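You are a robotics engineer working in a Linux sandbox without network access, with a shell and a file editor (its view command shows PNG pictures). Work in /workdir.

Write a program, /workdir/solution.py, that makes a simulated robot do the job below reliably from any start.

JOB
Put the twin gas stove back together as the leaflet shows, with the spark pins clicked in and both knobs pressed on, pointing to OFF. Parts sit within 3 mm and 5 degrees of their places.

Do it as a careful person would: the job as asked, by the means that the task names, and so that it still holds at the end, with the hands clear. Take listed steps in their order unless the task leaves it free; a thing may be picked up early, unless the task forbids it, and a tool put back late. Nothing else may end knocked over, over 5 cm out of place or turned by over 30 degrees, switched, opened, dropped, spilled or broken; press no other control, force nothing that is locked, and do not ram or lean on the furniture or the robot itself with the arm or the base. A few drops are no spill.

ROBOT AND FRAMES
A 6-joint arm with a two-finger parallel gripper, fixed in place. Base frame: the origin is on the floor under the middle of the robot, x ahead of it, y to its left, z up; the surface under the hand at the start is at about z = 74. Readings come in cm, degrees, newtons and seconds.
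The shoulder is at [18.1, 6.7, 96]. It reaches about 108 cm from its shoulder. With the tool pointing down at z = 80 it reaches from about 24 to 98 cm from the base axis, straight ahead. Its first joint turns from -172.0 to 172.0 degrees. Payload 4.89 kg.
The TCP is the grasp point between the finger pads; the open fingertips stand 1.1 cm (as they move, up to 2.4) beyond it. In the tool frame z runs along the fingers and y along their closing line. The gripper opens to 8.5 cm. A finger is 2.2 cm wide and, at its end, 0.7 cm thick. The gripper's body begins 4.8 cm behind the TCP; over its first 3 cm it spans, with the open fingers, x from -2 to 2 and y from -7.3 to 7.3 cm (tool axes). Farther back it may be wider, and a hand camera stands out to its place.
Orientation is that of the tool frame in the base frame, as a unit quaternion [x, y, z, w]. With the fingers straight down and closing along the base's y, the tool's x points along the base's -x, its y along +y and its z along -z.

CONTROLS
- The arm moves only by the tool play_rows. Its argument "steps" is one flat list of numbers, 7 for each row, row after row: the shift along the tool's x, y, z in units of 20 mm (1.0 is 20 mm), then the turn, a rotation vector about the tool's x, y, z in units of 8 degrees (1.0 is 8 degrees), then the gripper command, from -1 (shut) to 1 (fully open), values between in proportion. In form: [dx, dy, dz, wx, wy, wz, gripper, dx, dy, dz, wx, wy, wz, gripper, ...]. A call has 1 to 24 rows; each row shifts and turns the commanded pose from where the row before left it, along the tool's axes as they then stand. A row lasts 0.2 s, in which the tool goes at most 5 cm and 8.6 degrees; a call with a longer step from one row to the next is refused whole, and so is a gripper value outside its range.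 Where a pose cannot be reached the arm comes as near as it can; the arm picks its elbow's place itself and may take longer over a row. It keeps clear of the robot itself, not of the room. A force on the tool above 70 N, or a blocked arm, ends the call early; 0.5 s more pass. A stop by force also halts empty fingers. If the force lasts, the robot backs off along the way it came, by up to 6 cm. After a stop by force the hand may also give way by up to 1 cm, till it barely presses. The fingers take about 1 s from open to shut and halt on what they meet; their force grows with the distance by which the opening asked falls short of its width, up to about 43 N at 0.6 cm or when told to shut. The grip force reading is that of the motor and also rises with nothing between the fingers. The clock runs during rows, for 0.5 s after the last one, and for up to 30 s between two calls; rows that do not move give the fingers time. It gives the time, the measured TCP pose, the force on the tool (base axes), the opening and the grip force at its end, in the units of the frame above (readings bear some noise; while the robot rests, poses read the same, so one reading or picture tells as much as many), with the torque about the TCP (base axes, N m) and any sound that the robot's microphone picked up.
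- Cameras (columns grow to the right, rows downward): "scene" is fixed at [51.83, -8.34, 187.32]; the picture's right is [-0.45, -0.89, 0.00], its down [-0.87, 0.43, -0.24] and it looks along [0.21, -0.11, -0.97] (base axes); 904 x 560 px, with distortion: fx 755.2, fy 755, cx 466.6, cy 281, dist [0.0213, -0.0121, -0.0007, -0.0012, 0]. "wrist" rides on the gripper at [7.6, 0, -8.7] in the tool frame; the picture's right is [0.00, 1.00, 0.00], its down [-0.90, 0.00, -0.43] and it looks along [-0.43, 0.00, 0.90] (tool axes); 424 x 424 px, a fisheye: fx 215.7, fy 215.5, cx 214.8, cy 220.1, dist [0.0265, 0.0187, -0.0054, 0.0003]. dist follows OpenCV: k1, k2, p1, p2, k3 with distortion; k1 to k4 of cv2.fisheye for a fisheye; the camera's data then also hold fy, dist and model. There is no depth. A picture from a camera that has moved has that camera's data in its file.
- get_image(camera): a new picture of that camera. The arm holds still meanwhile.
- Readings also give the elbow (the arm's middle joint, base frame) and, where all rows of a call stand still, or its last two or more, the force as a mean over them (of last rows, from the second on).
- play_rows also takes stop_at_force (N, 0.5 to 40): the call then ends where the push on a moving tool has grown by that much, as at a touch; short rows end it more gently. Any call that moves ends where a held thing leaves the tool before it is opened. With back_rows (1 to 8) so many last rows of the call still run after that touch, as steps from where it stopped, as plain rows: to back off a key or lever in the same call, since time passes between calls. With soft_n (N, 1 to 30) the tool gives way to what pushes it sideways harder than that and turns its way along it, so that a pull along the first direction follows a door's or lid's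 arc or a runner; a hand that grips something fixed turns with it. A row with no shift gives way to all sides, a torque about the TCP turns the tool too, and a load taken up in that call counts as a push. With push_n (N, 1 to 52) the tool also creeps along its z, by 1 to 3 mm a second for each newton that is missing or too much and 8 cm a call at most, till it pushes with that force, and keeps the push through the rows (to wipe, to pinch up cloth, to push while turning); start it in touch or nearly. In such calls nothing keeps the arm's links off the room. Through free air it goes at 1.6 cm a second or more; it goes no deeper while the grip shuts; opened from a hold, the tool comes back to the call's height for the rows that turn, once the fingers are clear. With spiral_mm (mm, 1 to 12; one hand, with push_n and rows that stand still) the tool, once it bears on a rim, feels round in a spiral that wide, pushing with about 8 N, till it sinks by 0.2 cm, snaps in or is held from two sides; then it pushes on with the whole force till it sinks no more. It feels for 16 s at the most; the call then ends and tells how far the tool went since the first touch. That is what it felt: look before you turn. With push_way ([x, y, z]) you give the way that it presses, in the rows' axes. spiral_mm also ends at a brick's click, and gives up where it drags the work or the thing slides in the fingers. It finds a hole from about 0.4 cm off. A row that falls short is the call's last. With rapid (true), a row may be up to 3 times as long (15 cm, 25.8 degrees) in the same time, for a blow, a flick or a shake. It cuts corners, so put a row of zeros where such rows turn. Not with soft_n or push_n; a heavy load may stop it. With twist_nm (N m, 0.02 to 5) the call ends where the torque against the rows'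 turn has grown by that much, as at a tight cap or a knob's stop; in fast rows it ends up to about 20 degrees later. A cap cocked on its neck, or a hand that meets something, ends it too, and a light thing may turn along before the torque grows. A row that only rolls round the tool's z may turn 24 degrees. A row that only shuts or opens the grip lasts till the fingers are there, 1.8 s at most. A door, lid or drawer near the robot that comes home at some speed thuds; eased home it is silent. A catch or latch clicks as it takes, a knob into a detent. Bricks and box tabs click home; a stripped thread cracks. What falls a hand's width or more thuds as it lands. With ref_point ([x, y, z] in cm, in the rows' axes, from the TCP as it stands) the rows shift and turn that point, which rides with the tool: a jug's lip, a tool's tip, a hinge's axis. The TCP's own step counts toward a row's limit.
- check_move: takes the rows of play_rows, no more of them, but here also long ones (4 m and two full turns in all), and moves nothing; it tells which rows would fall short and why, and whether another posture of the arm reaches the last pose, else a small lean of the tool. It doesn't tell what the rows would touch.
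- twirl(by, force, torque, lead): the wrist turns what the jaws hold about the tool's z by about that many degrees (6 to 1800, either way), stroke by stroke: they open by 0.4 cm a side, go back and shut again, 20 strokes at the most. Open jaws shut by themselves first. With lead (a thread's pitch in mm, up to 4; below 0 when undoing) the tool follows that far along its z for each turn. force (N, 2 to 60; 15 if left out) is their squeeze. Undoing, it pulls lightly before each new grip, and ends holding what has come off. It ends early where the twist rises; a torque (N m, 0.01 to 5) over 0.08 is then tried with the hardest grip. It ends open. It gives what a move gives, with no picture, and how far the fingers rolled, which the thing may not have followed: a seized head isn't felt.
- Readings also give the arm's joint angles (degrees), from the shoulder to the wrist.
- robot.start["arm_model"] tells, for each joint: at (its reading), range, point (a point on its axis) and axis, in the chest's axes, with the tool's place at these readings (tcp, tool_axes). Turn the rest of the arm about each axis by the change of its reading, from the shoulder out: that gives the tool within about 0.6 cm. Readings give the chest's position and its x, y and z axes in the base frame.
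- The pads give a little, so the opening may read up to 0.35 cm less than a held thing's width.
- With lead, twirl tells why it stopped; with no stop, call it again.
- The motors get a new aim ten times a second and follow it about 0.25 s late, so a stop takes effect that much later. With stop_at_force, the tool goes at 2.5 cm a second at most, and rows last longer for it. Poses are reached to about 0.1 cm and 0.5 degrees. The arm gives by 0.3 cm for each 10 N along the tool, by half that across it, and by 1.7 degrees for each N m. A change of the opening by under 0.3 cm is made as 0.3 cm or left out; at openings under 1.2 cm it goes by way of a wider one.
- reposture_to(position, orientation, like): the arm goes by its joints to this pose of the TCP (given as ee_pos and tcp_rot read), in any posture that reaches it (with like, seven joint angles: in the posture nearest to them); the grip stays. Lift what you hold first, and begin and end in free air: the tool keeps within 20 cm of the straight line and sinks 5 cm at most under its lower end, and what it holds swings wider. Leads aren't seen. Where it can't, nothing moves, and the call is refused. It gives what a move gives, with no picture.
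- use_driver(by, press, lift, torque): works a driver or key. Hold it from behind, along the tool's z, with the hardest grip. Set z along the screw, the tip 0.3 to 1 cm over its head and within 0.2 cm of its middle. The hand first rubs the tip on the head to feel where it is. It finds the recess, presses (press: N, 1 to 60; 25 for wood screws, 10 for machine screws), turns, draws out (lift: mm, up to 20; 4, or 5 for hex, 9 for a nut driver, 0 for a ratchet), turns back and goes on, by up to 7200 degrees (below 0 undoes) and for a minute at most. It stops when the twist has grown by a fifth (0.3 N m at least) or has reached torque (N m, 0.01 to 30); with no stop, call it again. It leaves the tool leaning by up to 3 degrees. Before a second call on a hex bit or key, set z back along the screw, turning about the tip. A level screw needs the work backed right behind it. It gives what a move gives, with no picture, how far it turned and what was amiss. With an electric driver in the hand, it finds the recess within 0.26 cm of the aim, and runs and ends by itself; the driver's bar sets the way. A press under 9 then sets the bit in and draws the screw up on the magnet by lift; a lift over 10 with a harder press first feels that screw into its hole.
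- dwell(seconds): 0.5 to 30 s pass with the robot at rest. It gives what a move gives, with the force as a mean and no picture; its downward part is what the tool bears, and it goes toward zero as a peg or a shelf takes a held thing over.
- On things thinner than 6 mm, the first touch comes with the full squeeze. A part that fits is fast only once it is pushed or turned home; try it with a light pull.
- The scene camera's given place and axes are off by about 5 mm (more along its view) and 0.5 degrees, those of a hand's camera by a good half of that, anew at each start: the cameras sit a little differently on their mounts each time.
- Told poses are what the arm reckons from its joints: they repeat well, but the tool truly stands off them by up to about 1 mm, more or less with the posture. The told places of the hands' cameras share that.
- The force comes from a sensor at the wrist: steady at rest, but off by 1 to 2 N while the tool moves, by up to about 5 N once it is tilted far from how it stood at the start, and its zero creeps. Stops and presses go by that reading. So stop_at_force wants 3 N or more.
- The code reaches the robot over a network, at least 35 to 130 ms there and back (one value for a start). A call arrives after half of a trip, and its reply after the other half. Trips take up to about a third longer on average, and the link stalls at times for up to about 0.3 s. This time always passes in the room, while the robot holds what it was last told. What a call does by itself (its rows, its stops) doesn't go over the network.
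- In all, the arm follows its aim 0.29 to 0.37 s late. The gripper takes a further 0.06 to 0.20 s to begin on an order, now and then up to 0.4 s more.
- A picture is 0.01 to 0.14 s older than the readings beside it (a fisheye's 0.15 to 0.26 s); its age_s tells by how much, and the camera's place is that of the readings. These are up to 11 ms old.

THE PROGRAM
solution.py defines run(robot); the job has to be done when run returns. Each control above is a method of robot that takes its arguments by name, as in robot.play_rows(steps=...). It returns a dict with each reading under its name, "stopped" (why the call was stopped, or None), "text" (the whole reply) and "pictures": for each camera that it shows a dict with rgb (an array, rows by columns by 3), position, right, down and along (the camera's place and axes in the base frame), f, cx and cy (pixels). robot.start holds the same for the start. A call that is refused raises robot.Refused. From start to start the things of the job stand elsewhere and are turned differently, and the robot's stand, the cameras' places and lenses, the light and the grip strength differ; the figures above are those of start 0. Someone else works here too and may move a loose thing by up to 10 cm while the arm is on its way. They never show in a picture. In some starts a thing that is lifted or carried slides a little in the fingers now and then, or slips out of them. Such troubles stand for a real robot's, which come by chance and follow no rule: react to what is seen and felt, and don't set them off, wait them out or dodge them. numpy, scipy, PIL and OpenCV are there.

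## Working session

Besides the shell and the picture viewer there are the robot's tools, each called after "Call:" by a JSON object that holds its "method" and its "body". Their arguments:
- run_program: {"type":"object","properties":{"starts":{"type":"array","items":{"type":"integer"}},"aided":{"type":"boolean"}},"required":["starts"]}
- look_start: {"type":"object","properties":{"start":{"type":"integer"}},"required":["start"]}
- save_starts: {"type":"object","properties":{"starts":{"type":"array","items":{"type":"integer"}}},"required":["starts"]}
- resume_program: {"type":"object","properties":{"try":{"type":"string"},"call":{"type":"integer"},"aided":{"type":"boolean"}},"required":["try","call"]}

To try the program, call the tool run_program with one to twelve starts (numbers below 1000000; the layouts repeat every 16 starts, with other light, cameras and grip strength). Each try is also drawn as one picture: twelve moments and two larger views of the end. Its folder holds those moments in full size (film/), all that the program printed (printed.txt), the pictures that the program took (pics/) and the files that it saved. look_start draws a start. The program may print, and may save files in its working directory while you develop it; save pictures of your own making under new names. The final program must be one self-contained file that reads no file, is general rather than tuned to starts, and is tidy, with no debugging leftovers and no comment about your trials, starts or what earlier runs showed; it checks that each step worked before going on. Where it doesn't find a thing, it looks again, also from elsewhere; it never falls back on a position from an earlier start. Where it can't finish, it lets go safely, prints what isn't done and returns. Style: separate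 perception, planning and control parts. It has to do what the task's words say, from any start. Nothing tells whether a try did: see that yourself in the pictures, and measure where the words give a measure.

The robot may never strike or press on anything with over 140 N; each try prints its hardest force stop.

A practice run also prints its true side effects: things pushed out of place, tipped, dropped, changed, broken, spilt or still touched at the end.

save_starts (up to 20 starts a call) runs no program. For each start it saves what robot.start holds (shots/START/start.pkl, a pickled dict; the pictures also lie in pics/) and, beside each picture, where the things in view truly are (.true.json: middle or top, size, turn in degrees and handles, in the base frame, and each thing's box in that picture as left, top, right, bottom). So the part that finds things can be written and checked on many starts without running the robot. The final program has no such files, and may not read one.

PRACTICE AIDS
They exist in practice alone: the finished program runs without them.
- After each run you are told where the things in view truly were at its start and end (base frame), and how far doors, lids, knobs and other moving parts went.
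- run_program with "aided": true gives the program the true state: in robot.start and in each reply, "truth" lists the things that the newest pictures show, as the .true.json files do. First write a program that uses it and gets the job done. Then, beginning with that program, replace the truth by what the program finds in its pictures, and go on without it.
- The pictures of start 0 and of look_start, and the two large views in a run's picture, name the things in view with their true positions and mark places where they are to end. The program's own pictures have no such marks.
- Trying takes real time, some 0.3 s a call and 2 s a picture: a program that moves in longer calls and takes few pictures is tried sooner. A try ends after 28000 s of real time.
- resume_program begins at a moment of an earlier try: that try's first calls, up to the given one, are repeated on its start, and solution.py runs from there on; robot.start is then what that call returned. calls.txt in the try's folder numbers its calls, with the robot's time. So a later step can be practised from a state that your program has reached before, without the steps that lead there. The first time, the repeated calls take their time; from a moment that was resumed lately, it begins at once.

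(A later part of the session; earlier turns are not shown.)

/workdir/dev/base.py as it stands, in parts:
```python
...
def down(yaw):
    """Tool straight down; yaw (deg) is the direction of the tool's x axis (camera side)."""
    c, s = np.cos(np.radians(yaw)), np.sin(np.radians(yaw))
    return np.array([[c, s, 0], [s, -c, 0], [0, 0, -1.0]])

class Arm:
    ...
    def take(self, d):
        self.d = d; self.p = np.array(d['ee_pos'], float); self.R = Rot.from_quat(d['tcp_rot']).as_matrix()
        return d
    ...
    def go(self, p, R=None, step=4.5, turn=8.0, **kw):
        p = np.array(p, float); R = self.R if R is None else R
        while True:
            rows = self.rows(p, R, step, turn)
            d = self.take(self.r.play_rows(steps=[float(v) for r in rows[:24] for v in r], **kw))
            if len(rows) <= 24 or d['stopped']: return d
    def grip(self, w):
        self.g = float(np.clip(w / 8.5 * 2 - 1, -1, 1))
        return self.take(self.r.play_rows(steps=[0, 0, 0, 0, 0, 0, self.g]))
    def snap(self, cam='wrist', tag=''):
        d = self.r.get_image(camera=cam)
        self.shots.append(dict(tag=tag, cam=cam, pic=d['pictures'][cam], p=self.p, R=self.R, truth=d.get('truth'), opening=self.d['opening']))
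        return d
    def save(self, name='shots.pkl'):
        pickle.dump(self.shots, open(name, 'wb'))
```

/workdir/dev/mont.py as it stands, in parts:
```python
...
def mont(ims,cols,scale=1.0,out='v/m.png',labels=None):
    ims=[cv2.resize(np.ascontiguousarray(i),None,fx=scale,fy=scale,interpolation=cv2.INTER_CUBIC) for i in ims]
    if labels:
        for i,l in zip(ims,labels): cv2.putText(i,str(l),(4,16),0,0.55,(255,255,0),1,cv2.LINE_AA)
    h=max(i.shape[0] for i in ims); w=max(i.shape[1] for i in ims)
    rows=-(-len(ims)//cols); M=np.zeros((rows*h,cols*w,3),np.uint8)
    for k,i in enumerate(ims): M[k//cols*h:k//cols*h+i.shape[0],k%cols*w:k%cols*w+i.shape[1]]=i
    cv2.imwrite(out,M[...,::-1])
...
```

View /workdir/v/a.png

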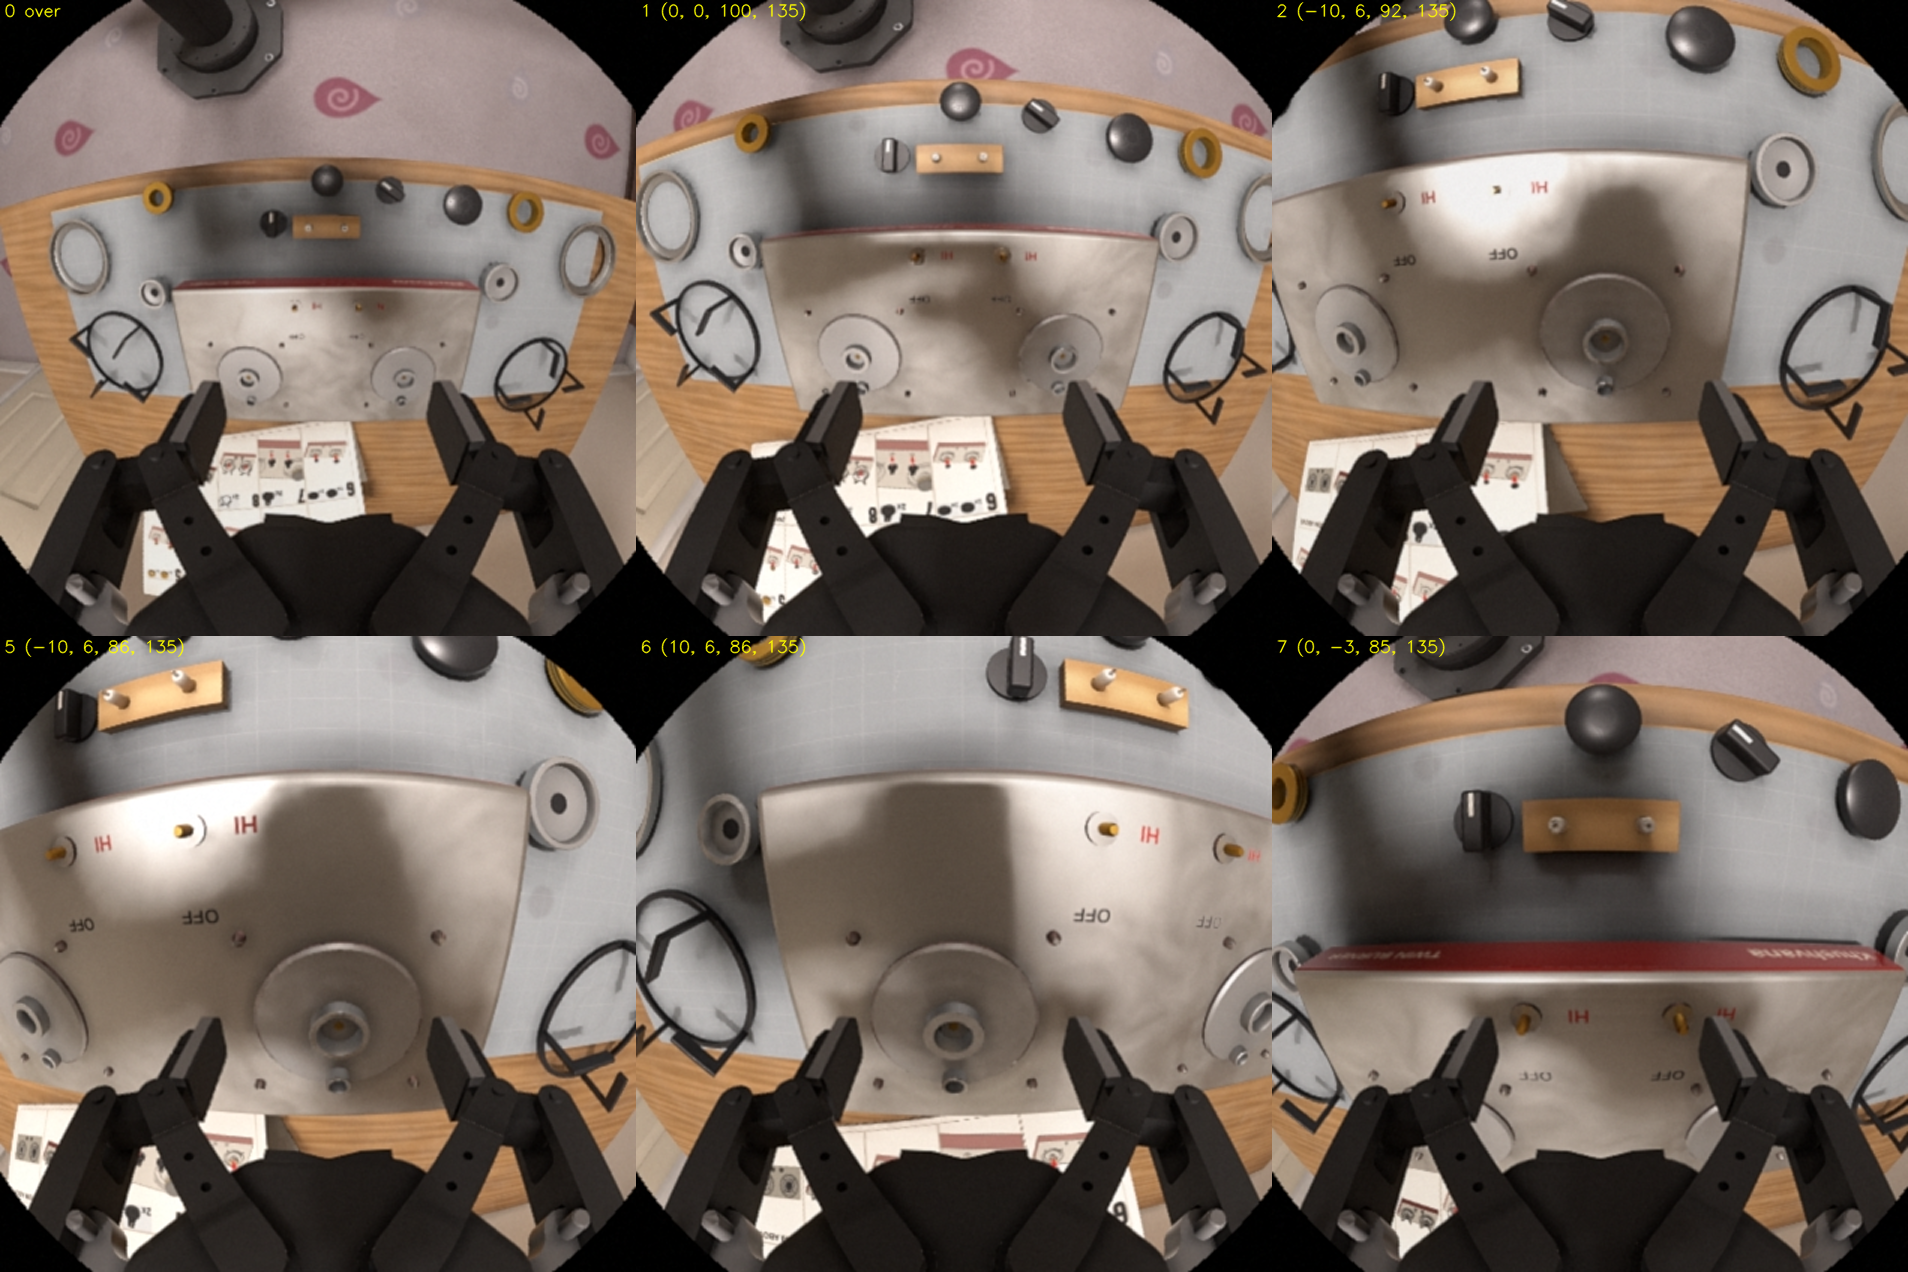

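View /workdir/v/b.png

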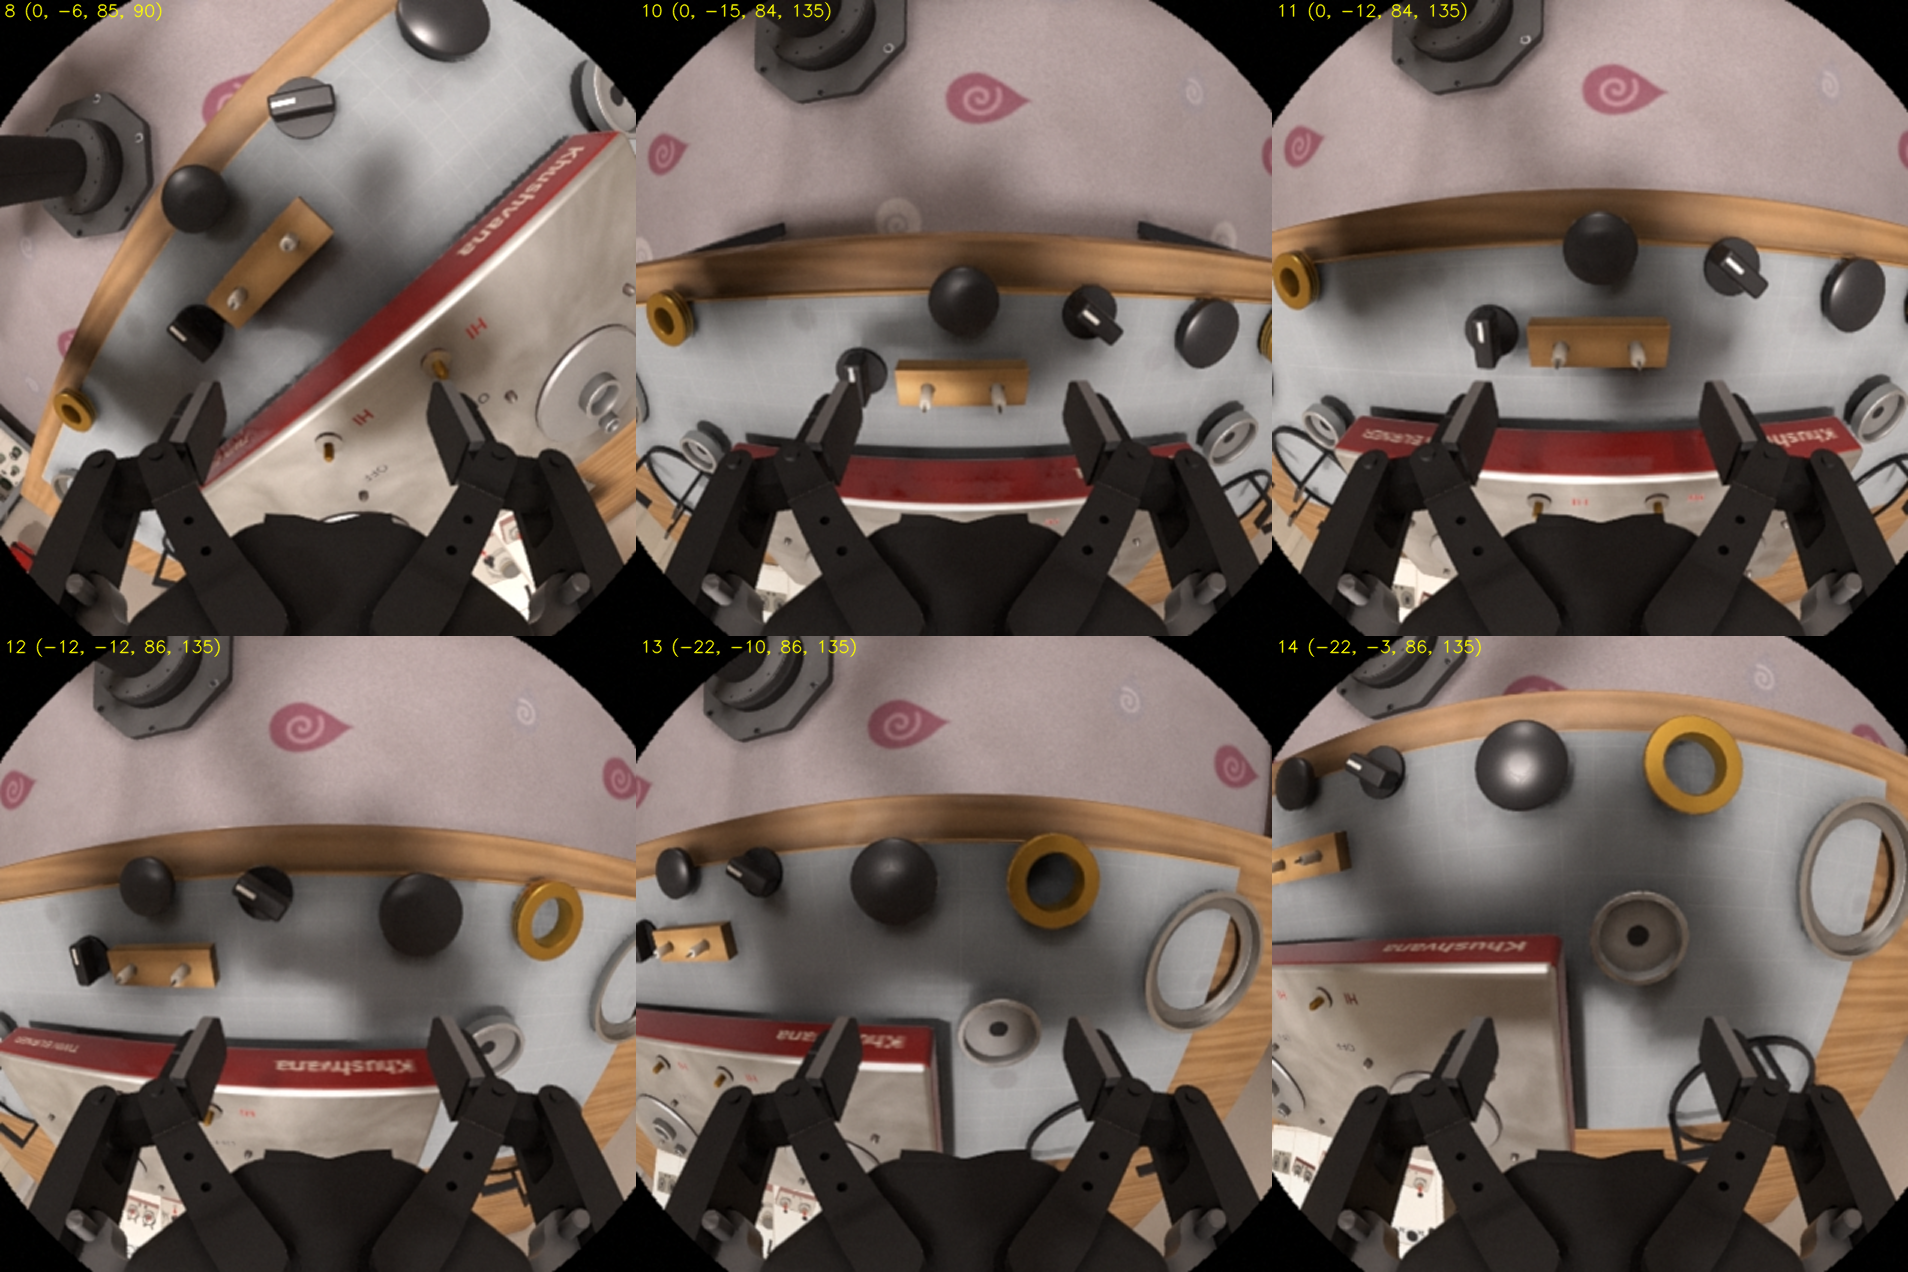

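```bash
cd /workdir; cat >> dev/base.py <<'EOF'

CAM_T = np.array([7.6, 0, -8.7])
def look_pose(target, dist, yaw, pitch, off=0.0):
    """Tool pose with the camera `dist` from target. yaw: direction of tool x; pitch: lean of tool z towards its +x;
    off: angle of the target from tool z towards -x in the picture."""
    R = down(yaw) @ Rot.from_euler('y', pitch, degrees=True).as_matrix()
    v = R @ np.array([-np.sin(np.radians(off)), 0, np.cos(np.radians(off))])
    cam = np.array(target, float) - dist * v
    return cam - R @ CAM_T, R
EOF
cat > dev/e2.py <<'EOF'
def run(robot):
    a = Arm(robot)
    ex = np.array([-1,-1,0])/2**.5; ey = np.array([1,-1,0])/2**.5
    C = np.array([78.1,-25.8,0])
    a.go(C+[0,0,108]-8*ey, down(135))
    def look(t, dist, yaw, pitch, off, tag, lift=4):
        p, R = look_pose(t, dist, yaw, pitch, off)
        hz = max(p[2], a.p[2], 90)+lift
        a.go([a.p[0],a.p[1],hz]); a.go([p[0],p[1],hz], R); d=a.go(p, R)
        print(tag, p, a.p-p, d['stopped']); a.snap(tag=tag)
    # leaflet
    L = np.array([92.7,-60.3,87.3]); lx = np.array([np.cos(np.radians(-121)), np.sin(np.radians(-121)),0]); ly=np.array([-lx[1],lx[0],0])
    up = ly*0.59+np.array([0,0,0.81])
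    for u,v in [(-12,-6),(-3,-6),(6,-6),(15,-6),(-12,5),(0,5),(12,5)]:
        look(L+u*lx+v*up, 15, 149, -25, 20, f'leaf {u} {v}', 0)
    a.go(C+[0,0,108]-8*ey, down(135))
    S = C+6*ey
    a.grip(0)
    for yaw in (135, 45, 225):
        look(S+ex*10.5+ey*2+[0,0,80.5], 12.5, yaw, 0, 0, f'burner {yaw}')
    a.grip(8.5)
    for yaw in (135, 45, 225):
        look(S+ex*2.7-ey*8+[0,0,81], 12.5, yaw, 0, 0, f'spindle {yaw}')
    # side views from the front
    for name,t in [('pin',[71.9,-16.5,77]),('knob',[72.6,-9,76.2]),('ltop',[80.4,-2.9,75.9]),('lring',[87.2,4,75.9]),('stop',[66.3,-13.9,75.9]),('sring',[51,-30.2,75.9]),('dish',[44.5,-46.9,75.7]),('scup',[58.7,-41,76.5]),('lcup',[92.3,-5.3,76.5])]:
        look(t, 13 if name!='dish' else 16, 135, -62, 5, 'side '+name)
    look([59.5,-56,78.2], 20, 135, -55, 10, 'side support')
    look(S+ex*10.5+ey*2+[0,0,80.5], 17, 135, -65, 5, 'side burner')
    look(S+ex*2.7-ey*8+[0,0,81], 12, 135, -70, 5, 'side spindle')
    a.save()
EOF
cat dev/base.py dev/e2.py > solution.py
```

```text
(no output)
```

Call:
{"method": "run_program", "body": {"starts": [0], "aided": true}}

```text
start 0: the program ran to its end; ended at 132 s after 104 calls; force stops 0; side effects: none; picture: runs/004_start0/film.png
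truly, at the start (base frame, cm): drip dish middle [101.5, 10.0, 75.7], turned -141.0 degrees; large burner cup middle [92.3, -5.3, 76.5], turned -135.0 degrees; large flame ring middle [87.2, 4.0, 75.9], turned 149.0 degrees; large burner top middle [80.4, -2.9, 75.9], turned -54.0 degrees; pan support middle [113.2, -9.0, 78.2], turned 97.0 degrees; drip dish middle [44.5, -46.9, 75.7], turned -37.0 degrees; small burner cup middle [58.7, -41.0, 76.5], turned -135.0 degrees; small flame ring middle [51.0, -30.2, 75.9], turned 71.0 degrees; small burner top middle [66.3, -13.9, 75.9], turned 46.0 degrees; pan support middle [59.5, -56.0, 78.2], turned -135.0 degrees; spark pin middle [71.9, -16.5, 77.0], turned -135.0 degrees; stove knob middle [72.6, -9.0, 76.2], turned 100.0 degrees; spark pin middle [68.8, -19.6, 77.0], turned -135.0 degrees; stove knob middle [65.2, -22.5, 76.2], turned 42.0 degrees
truly, at the end (base frame, cm): drip dish middle [101.5, 10.0, 75.7], turned -141.0 degrees; large burner cup middle [92.3, -5.3, 76.5], turned -135.0 degrees; large flame ring middle [87.2, 4.0, 75.9], turned 149.0 degrees; large burner top middle [80.4, -2.9, 75.9], turned -54.0 degrees; pan support middle [113.2, -9.0, 78.2], turned 97.0 degrees; drip dish middle [44.5, -46.9, 75.7], turned -37.0 degrees; small burner cup middle [58.7, -41.0, 76.5], turned -135.0 degrees; small flame ring middle [51.0, -30.2, 75.9], turned 71.0 degrees; pan support middle [59.5, -56.0, 78.2], turned -135.0 degrees; spark pin middle [71.9, -16.5, 77.0], turned -135.0 degrees; stove knob middle [72.6, -9.0, 76.2], turned 100.0 degrees; spark pin middle [68.8, -19.6, 77.0], turned -135.0 degrees; stove knob middle [65.2, -22.5, 76.2], turned 42.0 degrees; twin stove middle [82.0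, -30.4, 78.7], turned -135.0 degrees; gas stove board middle [78.1, -25.8, 75.2], turned -135.0 degrees; gas stove leaflet middle [92.7, -60.3, 87.3], turned -121.0 degrees
leaf -12 -6 [ 95.81  -48.169  88.374] [-0.72   0.809  1.916] None
leaf -3 -6 [ 91.175 -55.884  88.374] [0.155 1.094 0.486] None
leaf 6 -6 [ 86.539 -63.598  88.374] [2.501 5.388 1.026] None
leaf 15 -6 [ 81.904 -71.313  88.374] [ 5.156 10.263  1.286] None
leaf -12 5 [101.373 -51.512  97.284] [-13.963  -8.868  -5.524] None
leaf 0 5 [ 95.193 -61.798  97.284] [-7.803  1.608 -3.614] None
leaf 12 5 [ 89.012 -72.084  97.284] [-1.942 11.664 -2.384] None
burner 135 [ 81.706 -44.255  84.3  ] [-0.036  0.155  0.   ] None
burner 45 [ 70.958 -44.255  84.3  ] [-0.078  0.015  0.02 ] None
burner 225 [ 81.706 -33.507  84.3  ] [-0.026 -0.003  0.   ] None
spindle 135 [ 80.151 -31.669  84.8  ] [-0.011 -0.041  0.09 ] None
spindle 45 [ 69.403 -31.669  84.8  ] [ 0.047  0.059 -0.01 ] None
spindle 225 [ 80.151 -20.921  84.8  ] [0.029 0.001 0.05 ] None
side pin [ 71.393 -15.993  84.706] [-0.053 -0.037 -0.036] None
side knob [72.093 -8.493 83.906] [ 0.057 -0.017 -0.066] None
side ltop [79.893 -2.393 83.606] [ 0.007  0.053 -0.016] None
side lring [86.693  4.507 83.606] [-0.023  0.013  0.024] None
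side stop [ 65.793 -13.393  83.606] [ 0.037 -0.007  0.024] None
side sring [ 50.493 -29.693  83.606] [-0.013  0.053 -0.086] None
side dish [ 42.04  -44.44   84.578] [-0.    -0.01   0.042] None
side scup [ 58.193 -40.493  84.206] [ 0.077  0.063 -0.006] None
side lcup [91.793 -4.793 84.206] [ 0.067 -0.017 -0.046] None
side support [ 54.805 -51.305  87.888] [-0.035  0.065 -0.008] None
side burner [ 72.883 -35.432  89.526] [-0.033 -0.068 -0.006] None
side spindle [ 74.199 -25.718  88.272] [-0.039 -0.002 -0.072] None
```

```bash
cd /workdir; cat > dev/cam.py <<'EOF'
import numpy as np, cv2
def project(pic, P):
    P=np.asarray(P,float); A=np.array([pic['right'],pic['down'],pic['along']])
    q=(P-pic['position'])@A.T; k=pic['dist']
    if pic['model']=='fisheye':
        r=np.hypot(q[...,0],q[...,1])+1e-12; t=np.arctan2(r,q[...,2]); t2=t*t
        s=t*(1+t2*(k[0]+t2*(k[1]+t2*(k[2]+t2*k[3]))))/r; x,y=q[...,0]*s,q[...,1]*s
    else:
        a,b=q[...,0]/q[...,2],q[...,1]/q[...,2]; r2=a*a+b*b; s=1+r2*(k[0]+r2*(k[1]+r2*k[4]))
        x=a*s+2*k[2]*a*b+k[3]*(r2+2*a*a); y=b*s+k[2]*(r2+2*b*b)+2*k[3]*a*b
    return np.stack([x*pic['f']+pic['cx'],y*pic['fy']+pic['cy']],-1)
def plane(pic,o,ex,ey,w,h,res):
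    u=(np.arange(int(w/res))+.5)*res-w/2; v=h/2-(np.arange(int(h/res))+.5)*res
    P=np.asarray(o,float)+u[None,:,None]*np.asarray(ex,float)+v[:,None,None]*np.asarray(ey,float)
    m=project(pic,P).astype(np.float32)
    return cv2.remap(pic['rgb'],m[...,0],m[...,1],cv2.INTER_CUBIC)
def facing(pic,t,w,res):
    t=np.asarray(t,float); v=t-pic['position']; v/=np.linalg.norm(v)
    ex=np.cross(v,[0,0,1.]) if abs(v[2])<0.97 else np.cross(v,[0.707,-0.707,0])
    ex/=np.linalg.norm(ex); return plane(pic,t,ex,np.cross(ex,v),w,w,res)
def grid(im,res,step=1.0,col=(0,255,0)):
    im=im.copy(); h,w=im.shape[:2]
    for i in range(-30,31):
        for j in range(-30,31):
            x=w/2-.5+i*step/res; y=h/2-.5+j*step/res
            if 0<=x<w and 0<=y<h: cv2.circle(im,(int(round(x)),int(round(y))),2 if i==j==0 else 1,col,-1)
    return im
def gam(im,g=0.6): return (255*(im/255.)**g).astype(np.uint8)
EOF
cat > /tmp/t.py <<'EOF'
import sys; sys.path.insert(0,'dev')
from cam import *; from mont import mont; import pickle
S=pickle.load(open('runs/004_start0/shots.pkl','rb'))
L = np.array([92.7,-60.3,87.3]); lx = np.array([np.cos(np.radians(-121)), np.sin(np.radians(-121)),0]); ly=np.array([-lx[1],lx[0],0]); up = ly*0.59+np.array([0,0,0.81])
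mont([plane(S[i]['pic'],L+u*lx+v*up,lx,up,20,16,0.032) for i,(u,v) in enumerate([(-12,-6),(-3,-6),(6,-6),(13,-6),(-12,5),(0,5)])],3,1,'v/a.png')
T=[[71.9,-16.5,77],[72.6,-9,76.2],[80.4,-2.9,75.9],[87.2,4,75.9],[66.3,-13.9,75.9],[51,-30.2,75.9],[44.5,-46.9,75.7],[58.7,-41,76.5],[92.3,-5.3,76.5],[59.5,-56,78.2]]
ex = np.array([-1,-1,0])/2**.5; ey = np.array([1,-1,0])/2**.5
C=np.array([82,-30.4,0]); T+=[C+ex*10.5+ey*2+[0,0,80.5],C+ex*2.7-ey*8+[0,0,81]]
W=[8,8,8,8,8,8,16,8,8,18,16,8]
mont([grid(gam(facing(S[13+i]['pic'],T[i],W[i],W[i]/480),0.7),W[i]/480) for i in range(12)],4,1,'v/b.png',[S[13+i]['tag'] for i in range(12)])
EOF
python3 /tmp/t.py
```

```text
(no output)
```

View /workdir/v/a.png

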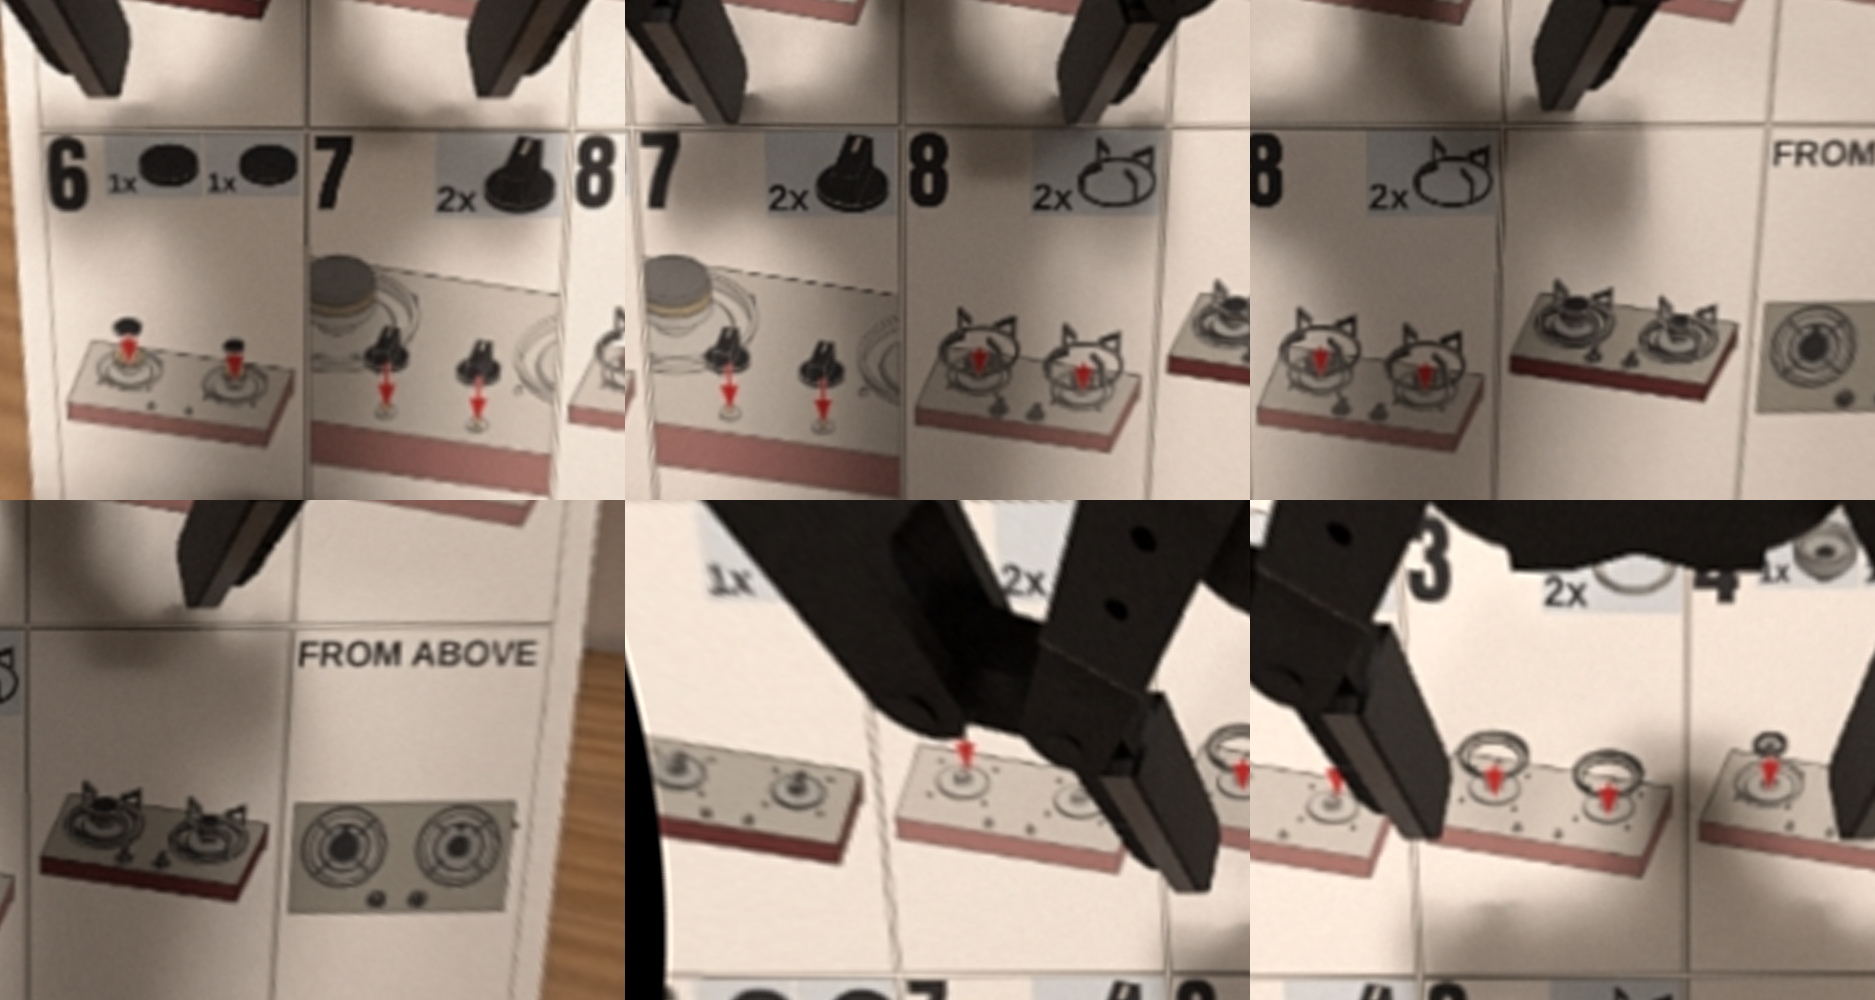

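View /workdir/v/b.png

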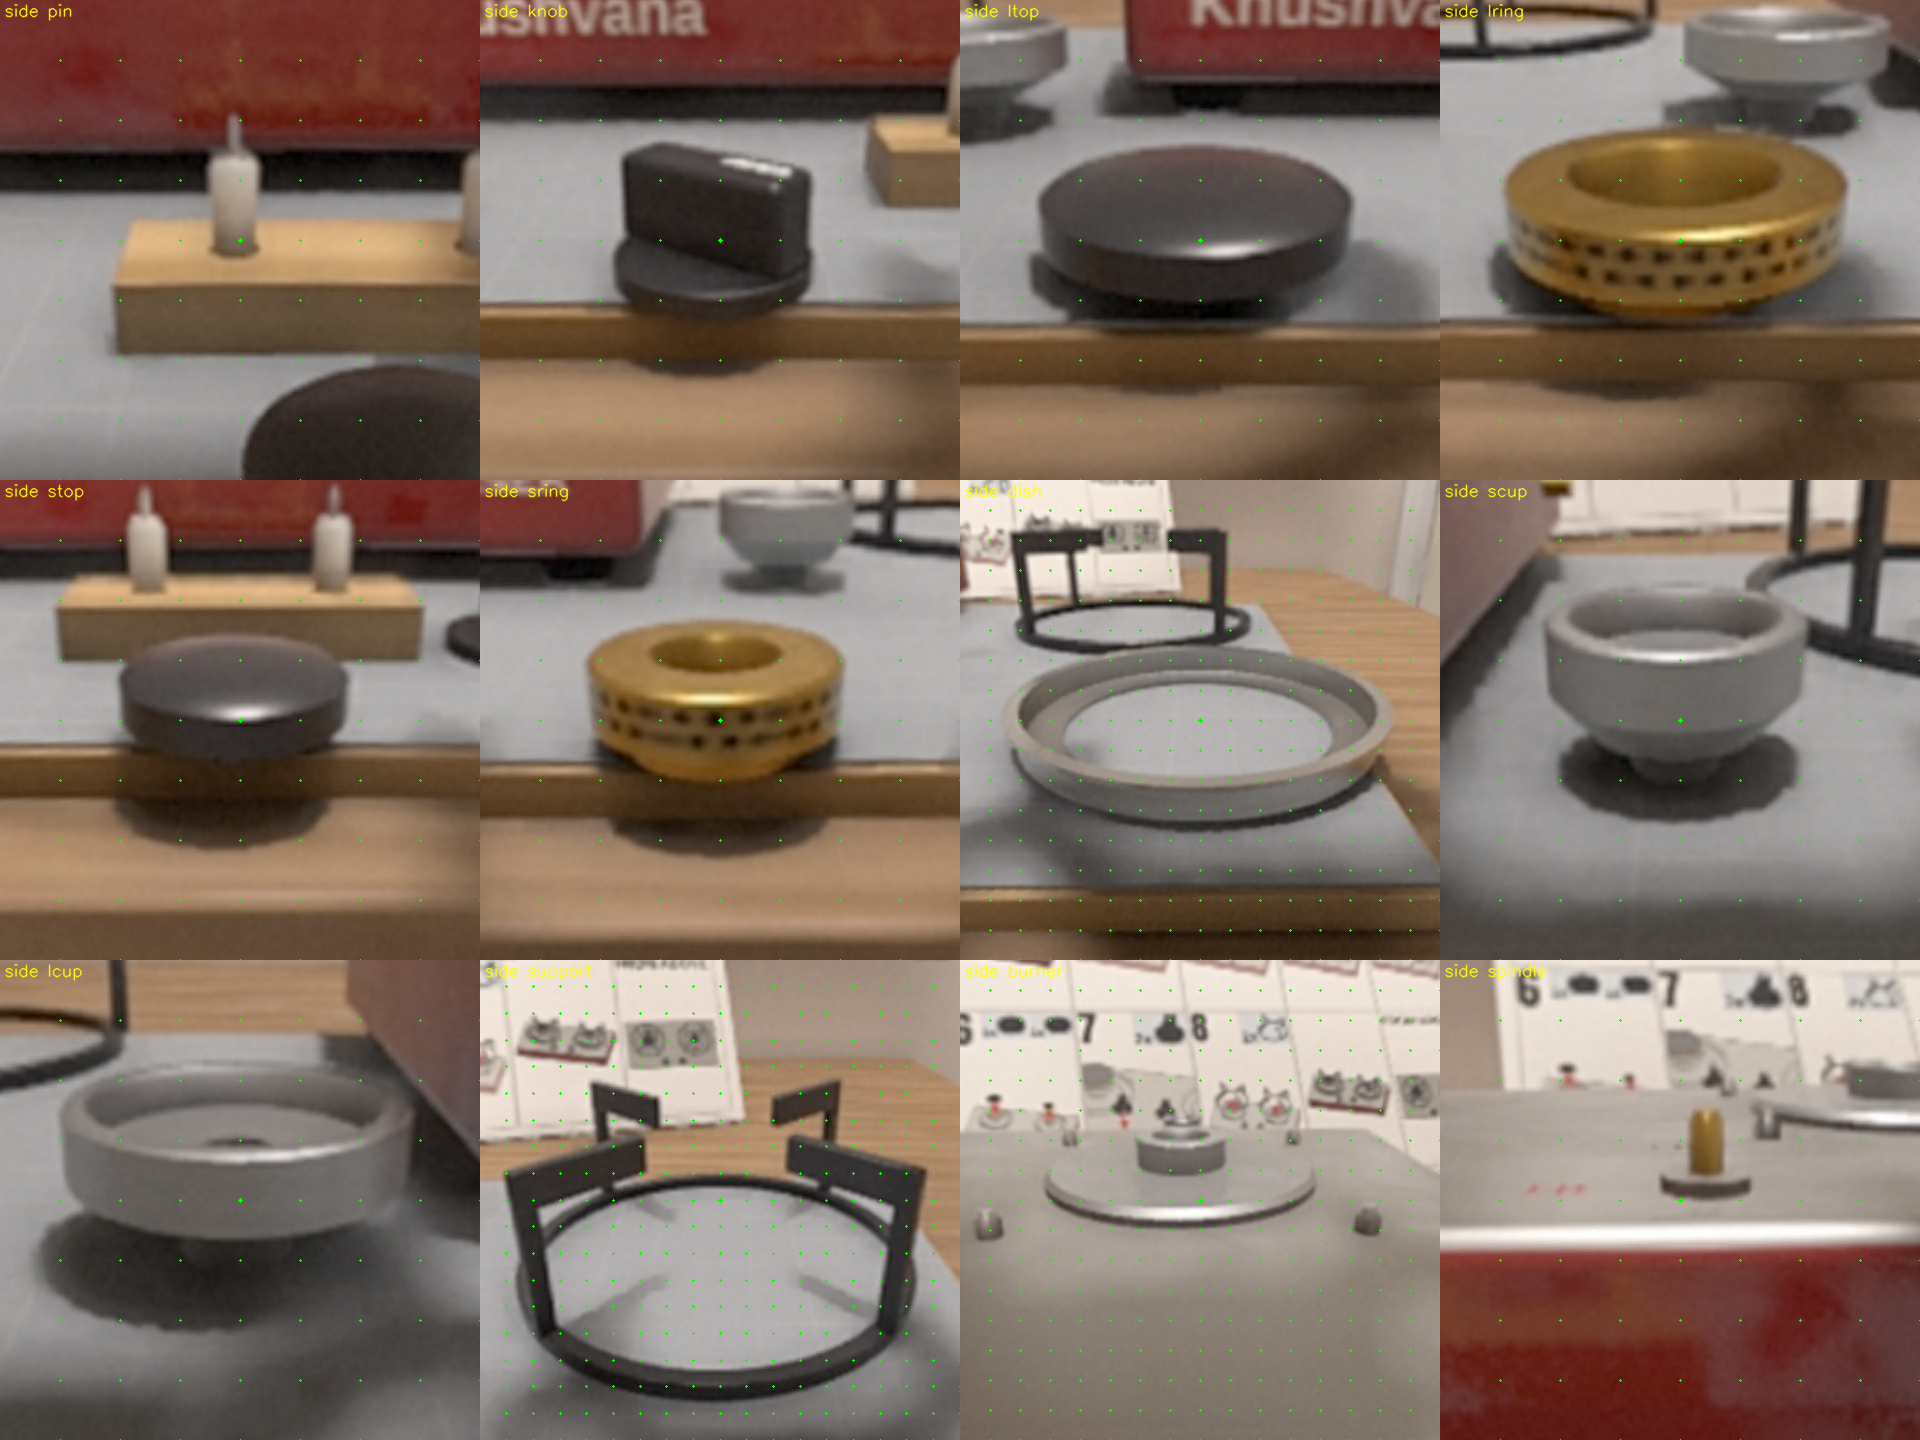

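```bash
cd /workdir; cat > /tmp/t.py <<'EOF'
import sys; sys.path.insert(0,'dev')
from cam import *; from mont import mont; import pickle
S=pickle.load(open('runs/004_start0/shots.pkl','rb'))
ex = np.array([-1,-1,0])/2**.5; ey = np.array([1,-1,0])/2**.5
C=np.array([82,-30.4,0])
ims=[grid(gam(plane(S[i]['pic'],C+ex*10.5+ey*2+[0,0,80.5],ex,ey,18,18,18/630),0.8),18/630) for i in (7,8,9)]
ims+=[grid(gam(plane(S[i]['pic'],C+ex*2.7-ey*8+[0,0,82],ex,ey,8,8,8/630),0.8),8/630) for i in (10,11,12)]
mont(ims,3,1,'v/a.png')
for s in S[7:13]: print(s['R'].T@(s['pic']['position']-s['p']), s['R'].T@s['pic']['along'])
EOF
python3 /tmp/t.py
```

```text
[ 7.59008463 -0.05766581 -8.54064342] [-4.31963155e-01 -4.93425017e-04  9.01858580e-01]
[ 7.57495691  0.03196465 -8.60213962] [-0.43046109  0.00237814  0.9025924 ]
[ 7.68692941 -0.04504128 -8.61600763] [-4.30011555e-01 -2.47745516e-04  9.02831801e-01]
[ 7.61017742 -0.0527467  -8.58591972] [-0.43130484  0.00175125  0.90220378]
[ 7.55715681  0.02398507 -8.61399475] [-4.29667337e-01 -2.22272275e-04  9.02895631e-01]
[ 7.73787854 -0.05101151 -8.59288272] [-4.30226247e-01 -8.52466090e-04  9.02800410e-01]
```

View /workdir/v/a.png

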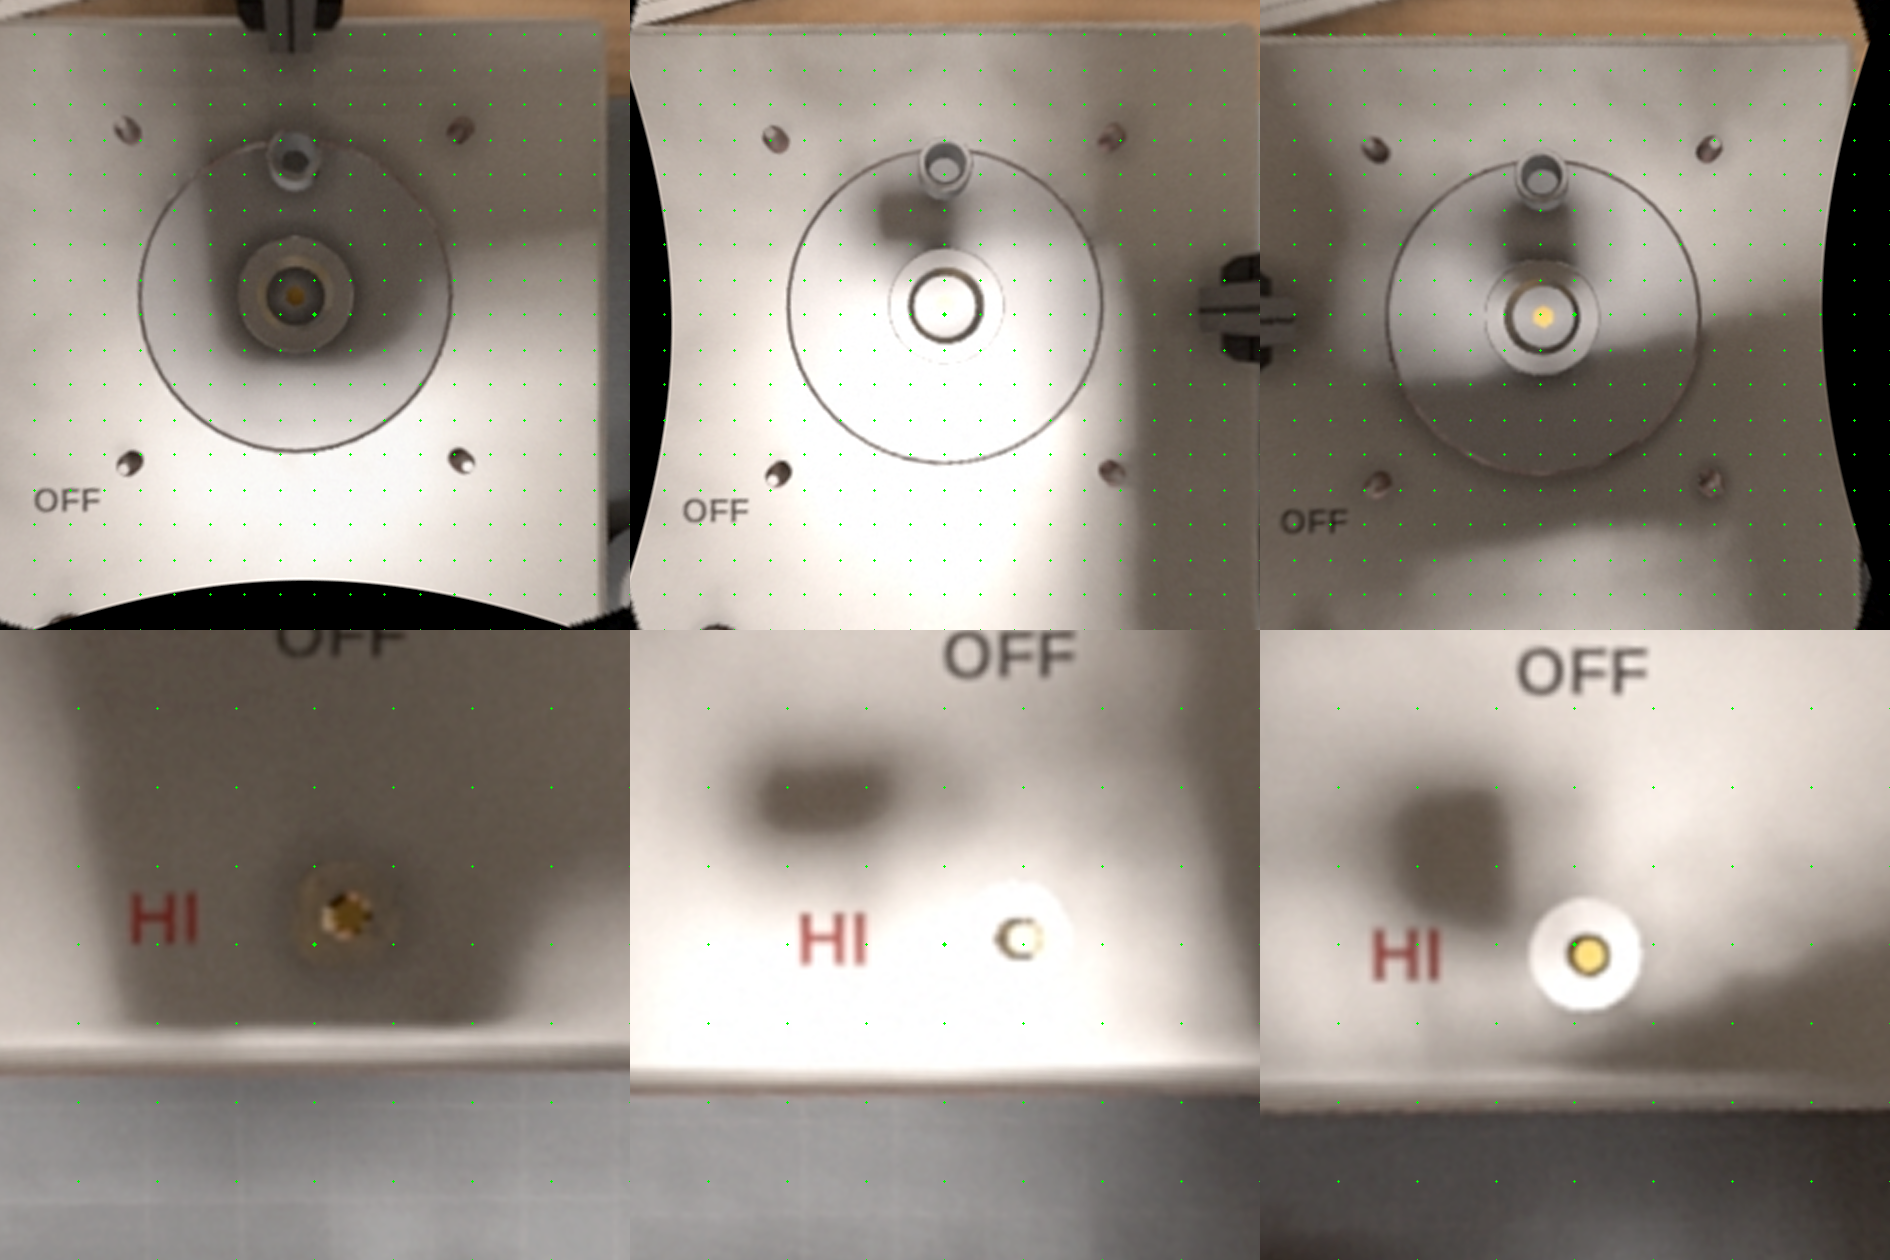

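```bash
cd /workdir; cat > dev/e3.py <<'EOF'
def run(robot):
    a = Arm(robot)
    ex = np.array([-1,-1,0])/2**.5; ey = np.array([1,-1,0])/2**.5
    C = np.array([78.1,-25.8,0])
    def show(t,d): print(t, d['ee_pos'], d['tcp_rot'], d['contact_force'], d['opening'], d['time'], d['joint angles'])
    def cam():
        p=a.snap()['pictures']['wrist']; print('   cam', p['position'], p['along'], a.R.T@(p['position']-a.p), a.R.T@p['along'], a.R.T@p['right'])
    show('go',a.go(C+[0,0,100]-8*ey, down(135))); cam(); cam()
    show('dwell',a.take(robot.dwell(seconds=0.5))); cam()
    show('dwell',a.take(robot.dwell(seconds=1)))
    for i in range(4): show('zero',a.take(robot.play_rows(steps=[0]*6+[1])))
    cam()
    for i in range(6): show('0.2mm',a.take(robot.play_rows(steps=[0,0,0.01,0,0,0,1])))
    cam()
    for i in range(3):
        show('+4',a.take(robot.play_rows(steps=[2,0,0,0,0,0,1]))); cam()
        show('dw',a.take(robot.dwell(seconds=0.5))); 
        show('-4',a.take(robot.play_rows(steps=[-2,0,0,0,0,0,1]))); cam()
        show('dw',a.take(robot.dwell(seconds=0.5))); 
    for i in range(3):
        show('+4s',a.take(robot.play_rows(steps=[0.5,0,0,0,0,0,1]*4+[0]*6+[1]))); cam()
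        show('-4s',a.take(robot.play_rows(steps=[-.5,0,0,0,0,0,1]*4+[0]*6+[1]))); cam()
    print(robot.check_move(steps=[-20,0,0,0,0,0,1])['text'])
    print(robot.check_move(steps=[-2,0,0,0,0,0,1]))
    for w in (8.5,7,6,5,4,3,2,1.2,0.8,0):
        show('grip %s'%w,a.grip(w)); print(a.d['gripper_force']); a.snap(tag='g%s'%w)
    a.save()
EOF
cat dev/base.py dev/e3.py > solution.py
```

```text
(no output)
```

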